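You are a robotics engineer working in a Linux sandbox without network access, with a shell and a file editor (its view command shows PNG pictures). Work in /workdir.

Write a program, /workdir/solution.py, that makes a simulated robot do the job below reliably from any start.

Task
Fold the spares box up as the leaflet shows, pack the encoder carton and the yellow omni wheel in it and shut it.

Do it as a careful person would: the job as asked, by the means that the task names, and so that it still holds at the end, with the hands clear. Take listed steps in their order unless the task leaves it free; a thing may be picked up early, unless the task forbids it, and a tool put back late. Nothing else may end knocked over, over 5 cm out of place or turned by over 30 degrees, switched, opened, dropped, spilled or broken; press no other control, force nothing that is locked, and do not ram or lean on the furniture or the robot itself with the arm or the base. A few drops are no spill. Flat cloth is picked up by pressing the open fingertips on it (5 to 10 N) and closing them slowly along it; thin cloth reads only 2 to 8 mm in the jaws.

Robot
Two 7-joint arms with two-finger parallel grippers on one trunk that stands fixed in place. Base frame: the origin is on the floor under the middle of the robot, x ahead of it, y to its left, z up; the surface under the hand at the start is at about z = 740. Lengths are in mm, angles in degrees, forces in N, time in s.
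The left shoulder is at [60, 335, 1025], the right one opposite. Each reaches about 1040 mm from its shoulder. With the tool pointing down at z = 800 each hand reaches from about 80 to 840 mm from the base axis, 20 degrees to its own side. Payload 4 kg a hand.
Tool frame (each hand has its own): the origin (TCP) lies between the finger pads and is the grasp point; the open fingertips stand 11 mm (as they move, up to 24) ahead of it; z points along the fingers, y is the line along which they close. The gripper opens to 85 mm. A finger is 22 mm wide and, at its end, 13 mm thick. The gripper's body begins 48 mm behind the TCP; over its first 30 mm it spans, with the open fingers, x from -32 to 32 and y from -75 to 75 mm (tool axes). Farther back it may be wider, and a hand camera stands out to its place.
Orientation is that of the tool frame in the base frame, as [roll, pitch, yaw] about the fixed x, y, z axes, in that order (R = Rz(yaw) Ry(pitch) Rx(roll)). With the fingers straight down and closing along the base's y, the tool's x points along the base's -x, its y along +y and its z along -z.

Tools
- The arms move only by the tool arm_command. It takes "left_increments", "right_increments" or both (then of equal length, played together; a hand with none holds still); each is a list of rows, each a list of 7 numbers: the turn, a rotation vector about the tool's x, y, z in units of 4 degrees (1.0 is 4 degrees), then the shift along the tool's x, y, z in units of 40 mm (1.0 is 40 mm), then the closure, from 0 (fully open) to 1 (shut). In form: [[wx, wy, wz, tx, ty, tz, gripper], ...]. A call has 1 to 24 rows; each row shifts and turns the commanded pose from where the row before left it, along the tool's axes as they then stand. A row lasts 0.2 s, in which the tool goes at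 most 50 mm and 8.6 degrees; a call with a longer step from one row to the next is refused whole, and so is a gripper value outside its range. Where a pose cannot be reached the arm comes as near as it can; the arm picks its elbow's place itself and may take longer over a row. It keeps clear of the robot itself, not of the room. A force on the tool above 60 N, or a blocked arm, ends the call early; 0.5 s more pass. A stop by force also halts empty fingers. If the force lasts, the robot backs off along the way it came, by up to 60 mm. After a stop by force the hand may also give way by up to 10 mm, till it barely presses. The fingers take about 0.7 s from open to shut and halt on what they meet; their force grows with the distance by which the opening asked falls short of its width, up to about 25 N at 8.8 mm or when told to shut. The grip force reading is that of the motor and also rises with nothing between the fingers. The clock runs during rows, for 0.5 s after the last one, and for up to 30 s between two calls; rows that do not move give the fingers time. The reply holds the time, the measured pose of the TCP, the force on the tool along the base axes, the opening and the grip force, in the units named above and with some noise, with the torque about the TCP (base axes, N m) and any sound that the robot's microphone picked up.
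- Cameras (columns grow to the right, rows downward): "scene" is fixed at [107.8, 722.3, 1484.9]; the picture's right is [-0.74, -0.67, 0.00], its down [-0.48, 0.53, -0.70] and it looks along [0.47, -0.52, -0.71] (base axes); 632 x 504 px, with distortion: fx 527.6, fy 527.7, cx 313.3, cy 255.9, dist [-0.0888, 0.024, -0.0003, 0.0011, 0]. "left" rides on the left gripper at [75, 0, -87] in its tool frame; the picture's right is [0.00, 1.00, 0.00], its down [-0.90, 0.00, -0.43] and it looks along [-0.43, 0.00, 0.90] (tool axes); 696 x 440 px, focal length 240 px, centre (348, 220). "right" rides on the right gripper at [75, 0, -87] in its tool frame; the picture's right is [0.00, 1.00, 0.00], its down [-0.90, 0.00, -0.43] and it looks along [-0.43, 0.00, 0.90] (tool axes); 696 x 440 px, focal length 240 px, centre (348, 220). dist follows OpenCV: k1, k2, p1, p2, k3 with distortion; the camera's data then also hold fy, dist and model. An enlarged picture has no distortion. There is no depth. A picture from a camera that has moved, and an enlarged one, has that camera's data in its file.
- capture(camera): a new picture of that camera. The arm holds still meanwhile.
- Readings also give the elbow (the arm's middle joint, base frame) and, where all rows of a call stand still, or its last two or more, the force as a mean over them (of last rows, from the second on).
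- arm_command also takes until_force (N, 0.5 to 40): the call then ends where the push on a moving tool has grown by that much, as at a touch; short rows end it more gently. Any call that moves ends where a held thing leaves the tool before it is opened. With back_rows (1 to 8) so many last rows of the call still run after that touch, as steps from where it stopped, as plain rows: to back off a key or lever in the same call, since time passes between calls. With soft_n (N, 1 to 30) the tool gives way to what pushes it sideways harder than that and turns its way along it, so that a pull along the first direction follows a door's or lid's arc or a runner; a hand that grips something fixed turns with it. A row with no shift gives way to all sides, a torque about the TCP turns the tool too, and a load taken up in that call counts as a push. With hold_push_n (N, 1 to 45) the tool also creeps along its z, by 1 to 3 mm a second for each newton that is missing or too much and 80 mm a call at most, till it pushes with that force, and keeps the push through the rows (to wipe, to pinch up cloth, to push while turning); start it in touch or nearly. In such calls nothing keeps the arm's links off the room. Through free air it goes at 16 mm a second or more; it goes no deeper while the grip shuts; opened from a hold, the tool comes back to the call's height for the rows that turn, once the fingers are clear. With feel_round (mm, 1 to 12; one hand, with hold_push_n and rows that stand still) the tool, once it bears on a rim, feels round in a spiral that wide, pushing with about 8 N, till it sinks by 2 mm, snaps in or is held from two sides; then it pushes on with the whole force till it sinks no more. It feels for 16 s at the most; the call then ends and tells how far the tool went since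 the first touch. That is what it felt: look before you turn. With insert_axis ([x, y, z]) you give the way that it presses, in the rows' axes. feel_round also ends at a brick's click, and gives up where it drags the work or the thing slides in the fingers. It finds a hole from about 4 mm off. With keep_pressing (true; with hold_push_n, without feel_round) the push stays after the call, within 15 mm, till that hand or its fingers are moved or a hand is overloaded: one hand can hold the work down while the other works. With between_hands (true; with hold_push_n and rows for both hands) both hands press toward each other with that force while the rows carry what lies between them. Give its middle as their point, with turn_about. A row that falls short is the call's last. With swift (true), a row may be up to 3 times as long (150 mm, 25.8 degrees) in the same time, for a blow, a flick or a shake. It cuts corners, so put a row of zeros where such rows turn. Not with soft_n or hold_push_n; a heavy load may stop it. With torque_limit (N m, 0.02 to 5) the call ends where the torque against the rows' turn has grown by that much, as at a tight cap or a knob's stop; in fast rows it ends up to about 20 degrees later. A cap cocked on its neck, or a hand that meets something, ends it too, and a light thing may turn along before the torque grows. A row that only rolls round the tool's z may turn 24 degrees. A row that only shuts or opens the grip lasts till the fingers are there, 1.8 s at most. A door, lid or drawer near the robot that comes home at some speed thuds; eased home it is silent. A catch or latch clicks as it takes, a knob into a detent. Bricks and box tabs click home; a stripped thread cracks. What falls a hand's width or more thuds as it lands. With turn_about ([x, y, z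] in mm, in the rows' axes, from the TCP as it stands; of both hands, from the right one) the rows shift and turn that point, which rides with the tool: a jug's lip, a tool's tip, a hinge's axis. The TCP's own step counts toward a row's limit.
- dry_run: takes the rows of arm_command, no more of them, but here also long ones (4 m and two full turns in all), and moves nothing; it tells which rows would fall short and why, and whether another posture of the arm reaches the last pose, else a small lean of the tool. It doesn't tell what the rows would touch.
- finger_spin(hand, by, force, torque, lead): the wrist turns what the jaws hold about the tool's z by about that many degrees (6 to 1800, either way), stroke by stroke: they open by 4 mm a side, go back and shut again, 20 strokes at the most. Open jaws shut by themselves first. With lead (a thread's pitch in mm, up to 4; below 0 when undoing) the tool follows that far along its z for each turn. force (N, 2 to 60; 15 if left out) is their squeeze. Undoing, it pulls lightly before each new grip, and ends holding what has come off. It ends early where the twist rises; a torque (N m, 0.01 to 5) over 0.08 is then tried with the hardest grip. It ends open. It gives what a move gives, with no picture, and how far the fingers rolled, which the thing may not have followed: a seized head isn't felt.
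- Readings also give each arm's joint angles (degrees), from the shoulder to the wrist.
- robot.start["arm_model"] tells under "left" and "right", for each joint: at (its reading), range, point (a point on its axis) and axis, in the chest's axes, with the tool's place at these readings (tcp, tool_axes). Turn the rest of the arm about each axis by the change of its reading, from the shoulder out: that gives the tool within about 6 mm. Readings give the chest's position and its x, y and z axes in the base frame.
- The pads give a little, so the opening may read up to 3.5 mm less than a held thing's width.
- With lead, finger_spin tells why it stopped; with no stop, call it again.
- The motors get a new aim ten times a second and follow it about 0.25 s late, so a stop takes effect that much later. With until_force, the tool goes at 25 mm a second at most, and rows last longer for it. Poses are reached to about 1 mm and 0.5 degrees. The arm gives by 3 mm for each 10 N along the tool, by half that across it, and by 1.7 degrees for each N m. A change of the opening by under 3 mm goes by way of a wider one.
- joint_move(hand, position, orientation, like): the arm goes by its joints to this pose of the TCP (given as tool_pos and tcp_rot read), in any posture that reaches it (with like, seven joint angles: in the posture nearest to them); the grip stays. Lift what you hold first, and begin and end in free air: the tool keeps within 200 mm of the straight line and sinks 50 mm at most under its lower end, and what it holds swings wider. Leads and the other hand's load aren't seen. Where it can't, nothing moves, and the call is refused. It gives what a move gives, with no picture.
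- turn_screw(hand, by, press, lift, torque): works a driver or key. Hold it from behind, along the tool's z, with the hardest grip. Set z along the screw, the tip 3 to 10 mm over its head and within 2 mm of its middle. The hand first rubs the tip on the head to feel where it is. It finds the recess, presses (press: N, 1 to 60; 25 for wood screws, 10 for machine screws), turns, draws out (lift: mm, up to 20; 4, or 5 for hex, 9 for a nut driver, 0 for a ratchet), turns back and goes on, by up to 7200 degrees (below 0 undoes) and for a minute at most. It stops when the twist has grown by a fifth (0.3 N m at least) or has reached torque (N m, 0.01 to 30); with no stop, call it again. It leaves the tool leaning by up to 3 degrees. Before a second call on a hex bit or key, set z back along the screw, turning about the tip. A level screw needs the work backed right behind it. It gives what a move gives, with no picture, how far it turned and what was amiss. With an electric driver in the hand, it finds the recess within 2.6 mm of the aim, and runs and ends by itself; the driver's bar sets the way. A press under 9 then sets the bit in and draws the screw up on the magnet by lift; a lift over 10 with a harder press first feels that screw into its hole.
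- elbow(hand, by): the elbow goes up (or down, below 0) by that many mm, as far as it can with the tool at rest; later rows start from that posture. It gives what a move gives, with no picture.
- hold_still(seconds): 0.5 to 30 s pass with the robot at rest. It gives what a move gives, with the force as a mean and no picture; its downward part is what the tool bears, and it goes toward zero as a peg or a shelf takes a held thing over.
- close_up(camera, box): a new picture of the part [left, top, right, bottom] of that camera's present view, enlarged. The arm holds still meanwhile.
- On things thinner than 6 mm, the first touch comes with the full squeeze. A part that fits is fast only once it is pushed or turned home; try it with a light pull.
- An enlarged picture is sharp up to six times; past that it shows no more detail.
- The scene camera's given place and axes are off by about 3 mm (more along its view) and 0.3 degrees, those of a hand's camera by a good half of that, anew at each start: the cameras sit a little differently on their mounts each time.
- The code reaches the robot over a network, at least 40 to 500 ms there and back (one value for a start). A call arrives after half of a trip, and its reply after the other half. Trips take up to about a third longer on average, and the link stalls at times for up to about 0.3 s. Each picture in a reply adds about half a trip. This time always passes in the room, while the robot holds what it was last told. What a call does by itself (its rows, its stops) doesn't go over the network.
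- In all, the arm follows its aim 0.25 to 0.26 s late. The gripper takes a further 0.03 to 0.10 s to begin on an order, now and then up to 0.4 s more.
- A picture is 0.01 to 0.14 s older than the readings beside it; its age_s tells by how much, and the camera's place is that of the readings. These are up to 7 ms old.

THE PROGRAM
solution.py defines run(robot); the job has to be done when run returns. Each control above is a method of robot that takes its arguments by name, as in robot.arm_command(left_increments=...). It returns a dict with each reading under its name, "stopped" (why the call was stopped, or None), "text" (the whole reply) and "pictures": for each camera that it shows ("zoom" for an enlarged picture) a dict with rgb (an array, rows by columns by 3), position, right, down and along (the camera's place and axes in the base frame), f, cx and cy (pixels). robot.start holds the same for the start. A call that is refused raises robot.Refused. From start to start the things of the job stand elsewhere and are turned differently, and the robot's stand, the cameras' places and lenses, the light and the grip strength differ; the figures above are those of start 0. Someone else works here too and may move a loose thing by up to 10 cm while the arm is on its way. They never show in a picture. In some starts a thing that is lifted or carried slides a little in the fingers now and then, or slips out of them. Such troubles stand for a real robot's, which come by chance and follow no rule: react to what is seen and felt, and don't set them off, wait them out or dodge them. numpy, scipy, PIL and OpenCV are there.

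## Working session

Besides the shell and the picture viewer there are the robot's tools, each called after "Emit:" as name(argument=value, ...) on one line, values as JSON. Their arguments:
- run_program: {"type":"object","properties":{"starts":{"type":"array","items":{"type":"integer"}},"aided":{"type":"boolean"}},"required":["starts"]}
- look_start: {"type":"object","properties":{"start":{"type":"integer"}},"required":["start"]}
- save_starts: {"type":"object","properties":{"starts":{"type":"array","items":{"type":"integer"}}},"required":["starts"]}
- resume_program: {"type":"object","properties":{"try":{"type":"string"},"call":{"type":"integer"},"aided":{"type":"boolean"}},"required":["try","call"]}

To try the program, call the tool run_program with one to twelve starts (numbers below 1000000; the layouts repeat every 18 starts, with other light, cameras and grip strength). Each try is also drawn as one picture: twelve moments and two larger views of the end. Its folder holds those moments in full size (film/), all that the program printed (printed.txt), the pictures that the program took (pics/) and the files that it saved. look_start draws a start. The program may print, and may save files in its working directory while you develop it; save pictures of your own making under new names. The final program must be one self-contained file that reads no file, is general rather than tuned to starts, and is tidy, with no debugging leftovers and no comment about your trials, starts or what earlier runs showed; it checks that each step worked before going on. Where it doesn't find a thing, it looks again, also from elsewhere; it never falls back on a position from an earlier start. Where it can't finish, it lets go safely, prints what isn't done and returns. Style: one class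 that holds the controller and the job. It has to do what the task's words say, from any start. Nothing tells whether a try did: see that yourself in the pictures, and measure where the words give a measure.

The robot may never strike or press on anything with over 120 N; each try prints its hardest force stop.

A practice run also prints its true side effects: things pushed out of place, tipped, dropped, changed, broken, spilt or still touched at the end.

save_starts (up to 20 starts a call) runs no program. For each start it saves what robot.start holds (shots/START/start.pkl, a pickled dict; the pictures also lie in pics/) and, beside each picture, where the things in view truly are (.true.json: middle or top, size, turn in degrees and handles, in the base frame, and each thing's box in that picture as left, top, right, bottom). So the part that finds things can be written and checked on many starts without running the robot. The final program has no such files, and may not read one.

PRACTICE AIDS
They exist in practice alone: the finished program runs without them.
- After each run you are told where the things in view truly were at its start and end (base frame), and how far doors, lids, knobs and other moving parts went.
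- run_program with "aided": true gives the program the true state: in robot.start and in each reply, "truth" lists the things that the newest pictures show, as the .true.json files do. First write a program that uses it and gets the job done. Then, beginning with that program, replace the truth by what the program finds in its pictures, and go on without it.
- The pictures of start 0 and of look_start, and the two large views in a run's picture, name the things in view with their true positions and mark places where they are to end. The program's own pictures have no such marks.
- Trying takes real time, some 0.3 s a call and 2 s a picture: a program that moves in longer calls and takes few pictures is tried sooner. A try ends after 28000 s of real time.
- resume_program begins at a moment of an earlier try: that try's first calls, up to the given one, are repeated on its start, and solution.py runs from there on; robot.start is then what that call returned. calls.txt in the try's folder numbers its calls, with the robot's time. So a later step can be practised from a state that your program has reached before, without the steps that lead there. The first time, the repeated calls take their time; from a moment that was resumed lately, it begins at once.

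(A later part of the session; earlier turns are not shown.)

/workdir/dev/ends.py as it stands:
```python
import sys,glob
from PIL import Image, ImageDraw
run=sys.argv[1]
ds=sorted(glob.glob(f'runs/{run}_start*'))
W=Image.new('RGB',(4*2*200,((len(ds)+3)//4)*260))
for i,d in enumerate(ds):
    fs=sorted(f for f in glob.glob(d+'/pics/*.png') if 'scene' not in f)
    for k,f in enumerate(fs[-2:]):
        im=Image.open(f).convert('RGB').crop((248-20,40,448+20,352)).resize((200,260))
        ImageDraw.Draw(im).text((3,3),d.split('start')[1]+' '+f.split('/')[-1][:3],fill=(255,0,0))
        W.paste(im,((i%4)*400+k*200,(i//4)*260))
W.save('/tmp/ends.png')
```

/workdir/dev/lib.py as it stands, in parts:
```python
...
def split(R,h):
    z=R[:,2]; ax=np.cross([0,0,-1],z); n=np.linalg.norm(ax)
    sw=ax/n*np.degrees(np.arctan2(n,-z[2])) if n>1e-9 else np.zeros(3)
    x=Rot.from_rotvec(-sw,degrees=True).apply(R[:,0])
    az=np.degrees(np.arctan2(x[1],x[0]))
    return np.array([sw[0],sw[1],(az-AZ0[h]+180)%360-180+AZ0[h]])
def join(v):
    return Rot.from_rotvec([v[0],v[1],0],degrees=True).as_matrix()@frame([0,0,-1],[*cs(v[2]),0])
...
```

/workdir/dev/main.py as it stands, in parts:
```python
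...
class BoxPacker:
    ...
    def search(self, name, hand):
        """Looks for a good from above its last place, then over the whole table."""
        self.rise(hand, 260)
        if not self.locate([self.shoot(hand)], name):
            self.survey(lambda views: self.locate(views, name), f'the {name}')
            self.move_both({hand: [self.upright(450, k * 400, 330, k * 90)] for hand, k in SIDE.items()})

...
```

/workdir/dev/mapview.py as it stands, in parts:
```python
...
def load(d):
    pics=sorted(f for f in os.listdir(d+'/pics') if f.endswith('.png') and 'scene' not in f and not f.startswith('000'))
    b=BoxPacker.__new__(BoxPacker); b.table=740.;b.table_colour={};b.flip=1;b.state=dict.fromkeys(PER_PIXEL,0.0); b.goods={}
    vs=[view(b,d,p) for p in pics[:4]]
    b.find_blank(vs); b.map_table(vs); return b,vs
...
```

View /tmp/ends.png

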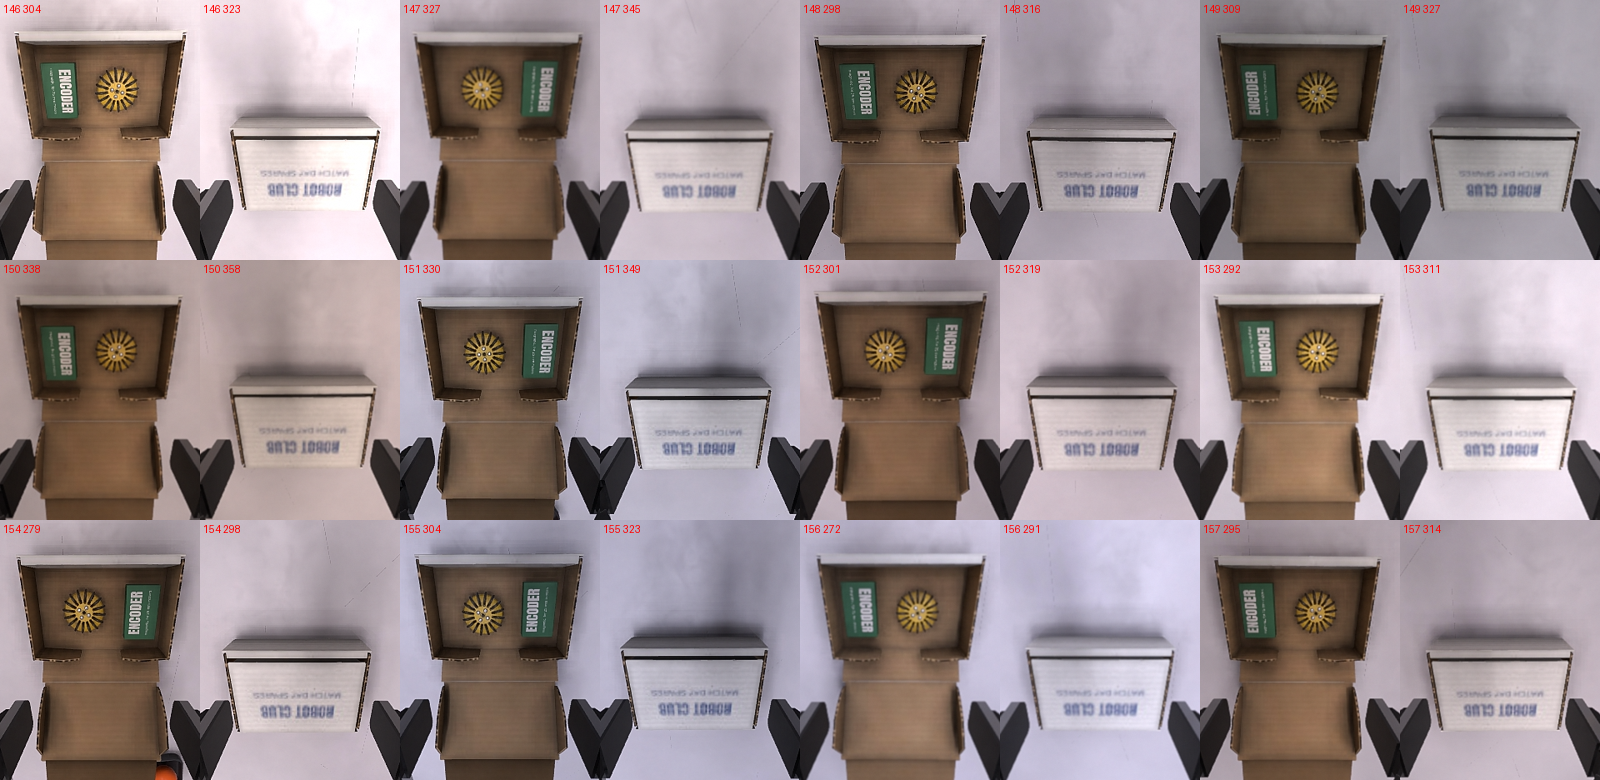

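View /tmp/pack.png

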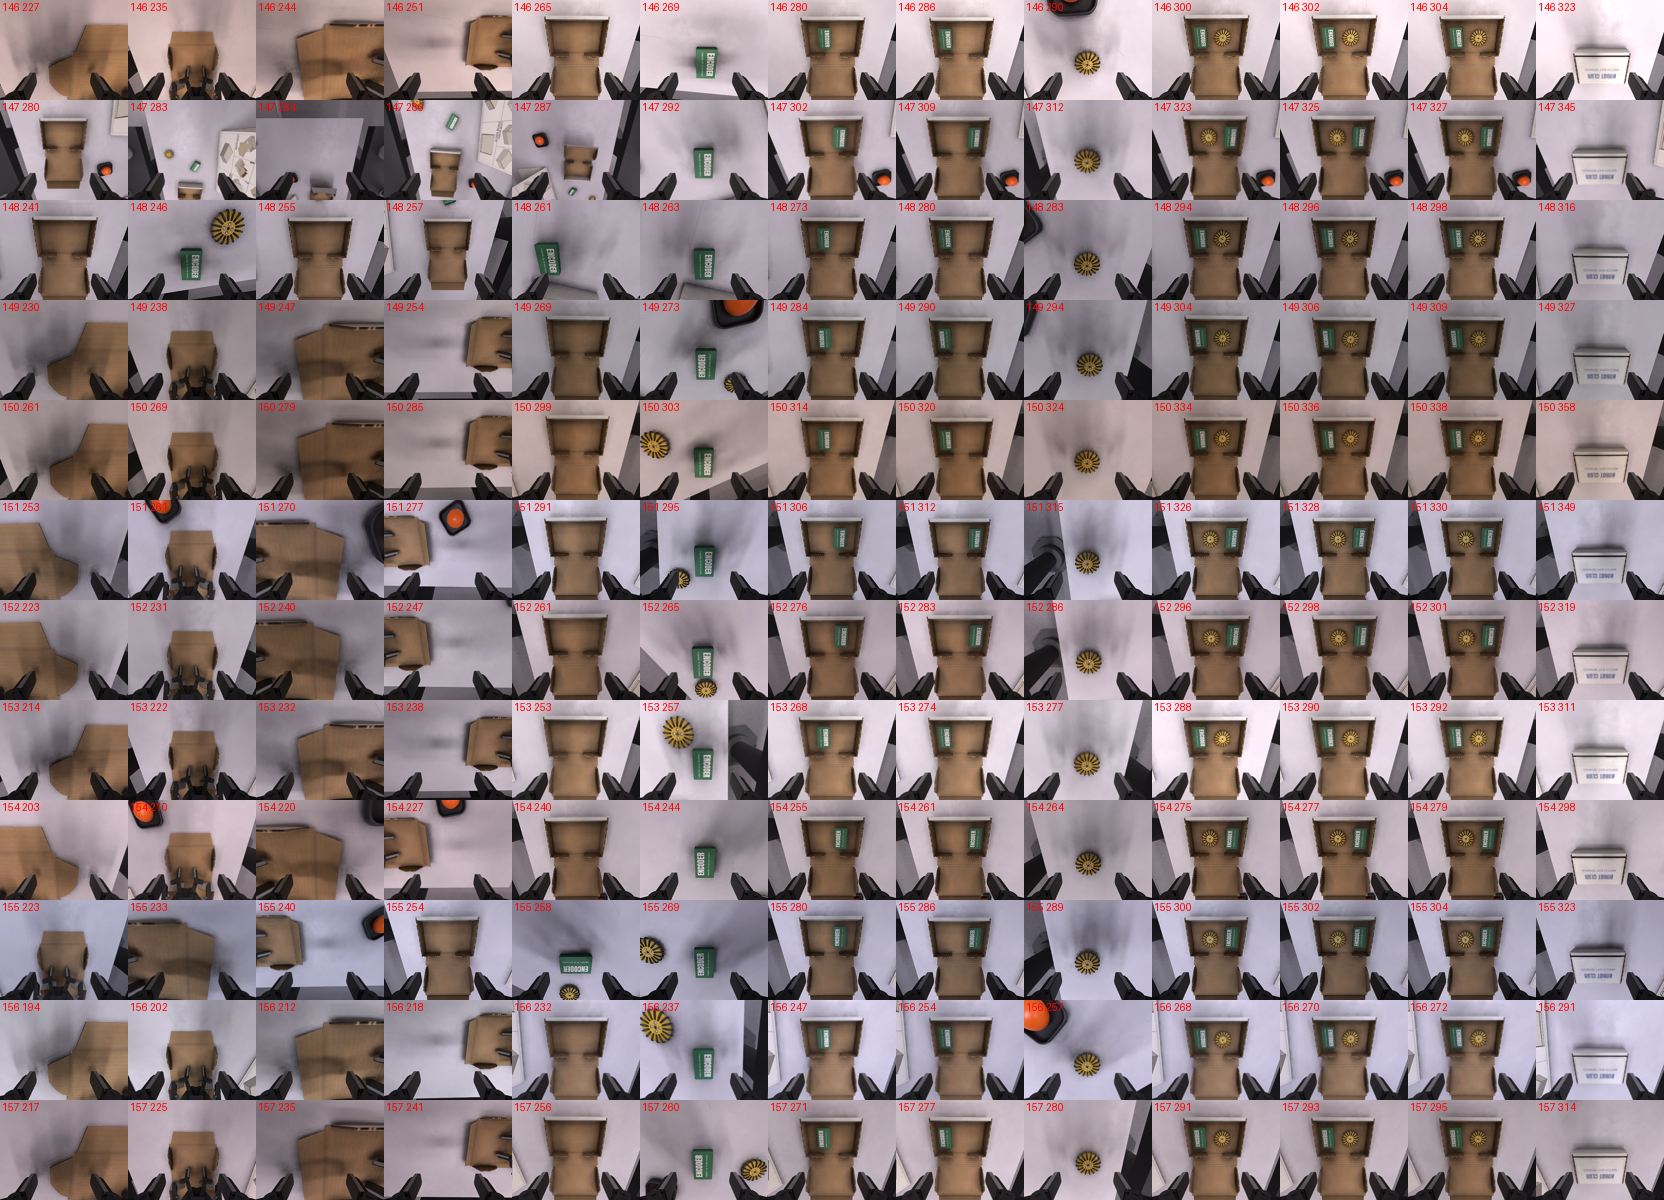

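```bash
cd /workdir && cat > /tmp/v.py <<'E'
import glob,json,re
from PIL import Image, ImageDraw
def seq(d):
    fs=[f for f in sorted(glob.glob(d+'/pics/*.json')) if 'scene' not in f]
    z=[json.load(open(f))['position'][2] for f in fs]
    return fs,''.join('S' if a>1130 else 'h' if a>1075 else 'm' if a>1025 else 'k' if a>940 else 'g' if a>880 else 'b' for a in z)
rows=[]
for d in sorted(glob.glob('runs/08[56]_start*')):
    fs,s=seq(d); m=re.search('bkb(k+)b',s)
    if len(m.group(1))!=6: print(d,len(m.group(1))); rows.append(fs[m.start(1)+5:m.start(1)+11])
for d in ('runs/086_start147','runs/086_start148'):
    fs,s=seq(d); i=s.index('gkh'); rows.append([fs[i],fs[i+1],fs[i+2]]+([fs[i+5],fs[i+7],fs[i+8]] if '147' in d else fs[i+3:i+6]))
w,h=260,165
W=Image.new('RGB',(6*w,len(rows)*h))
for i,r in enumerate(rows):
    for k,f in enumerate(r):
        im=Image.open(f[:-5]+'.png').convert('RGB').resize((w,h)); ImageDraw.Draw(im).text((2,1),f.split('start')[1][:3]+' '+f.split('/')[-1][:3],fill=(255,0,0)); W.paste(im,(k*w,i*h))
W.save('/tmp/a.png')
E
python3 /tmp/v.py; cmp solution.py dev/main.py && echo "solution is the plain file"
```

```text
runs/085_start134 9
runs/086_start146 7
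runs/086_start153 7
runs/086_start155 9
runs/086_start156 7
solution is the plain file
```

View /tmp/a.png

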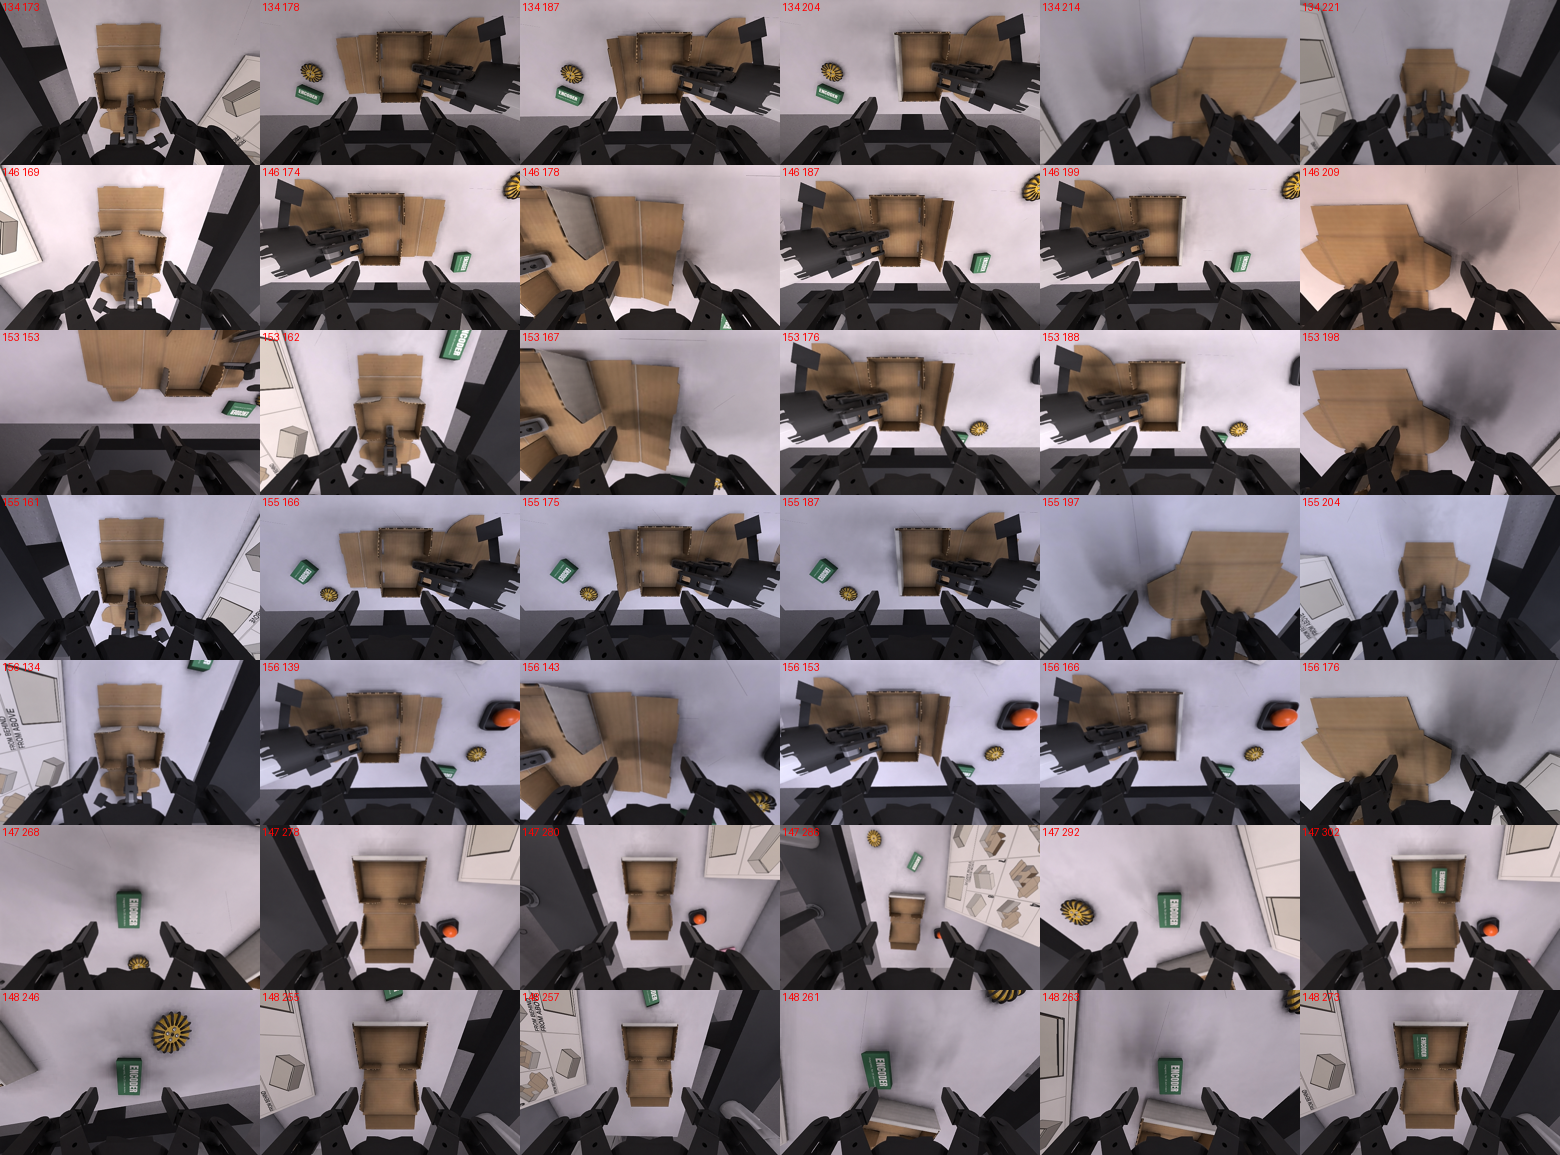

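```bash
cd /workdir && python3 dev/ends.py 076 && python3 -c "
from PIL import Image
im=Image.open('/tmp/ends.png'); im.resize((1200,585)).save('/tmp/ends.png')"; cat runs/076_start104/printed.txt; cmp solution.py runs/086_start157/solution.py && echo final-unchanged
```

```text
Stopped: out of reach. Not done: packing the carton, packing the wheel, shutting the box.
final-unchanged
```

View /tmp/ends.png

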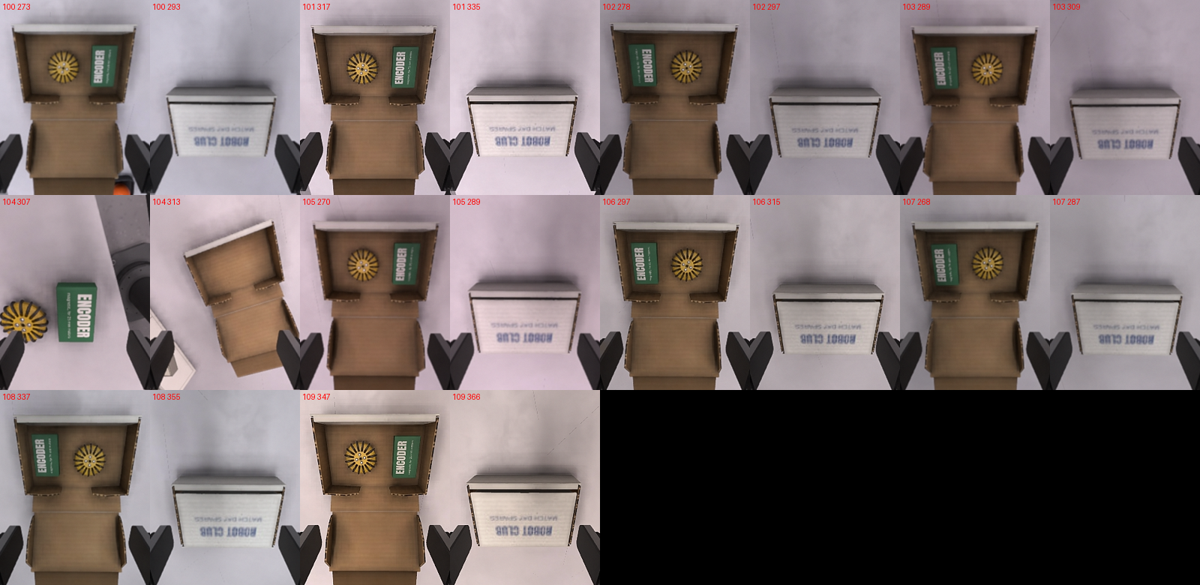

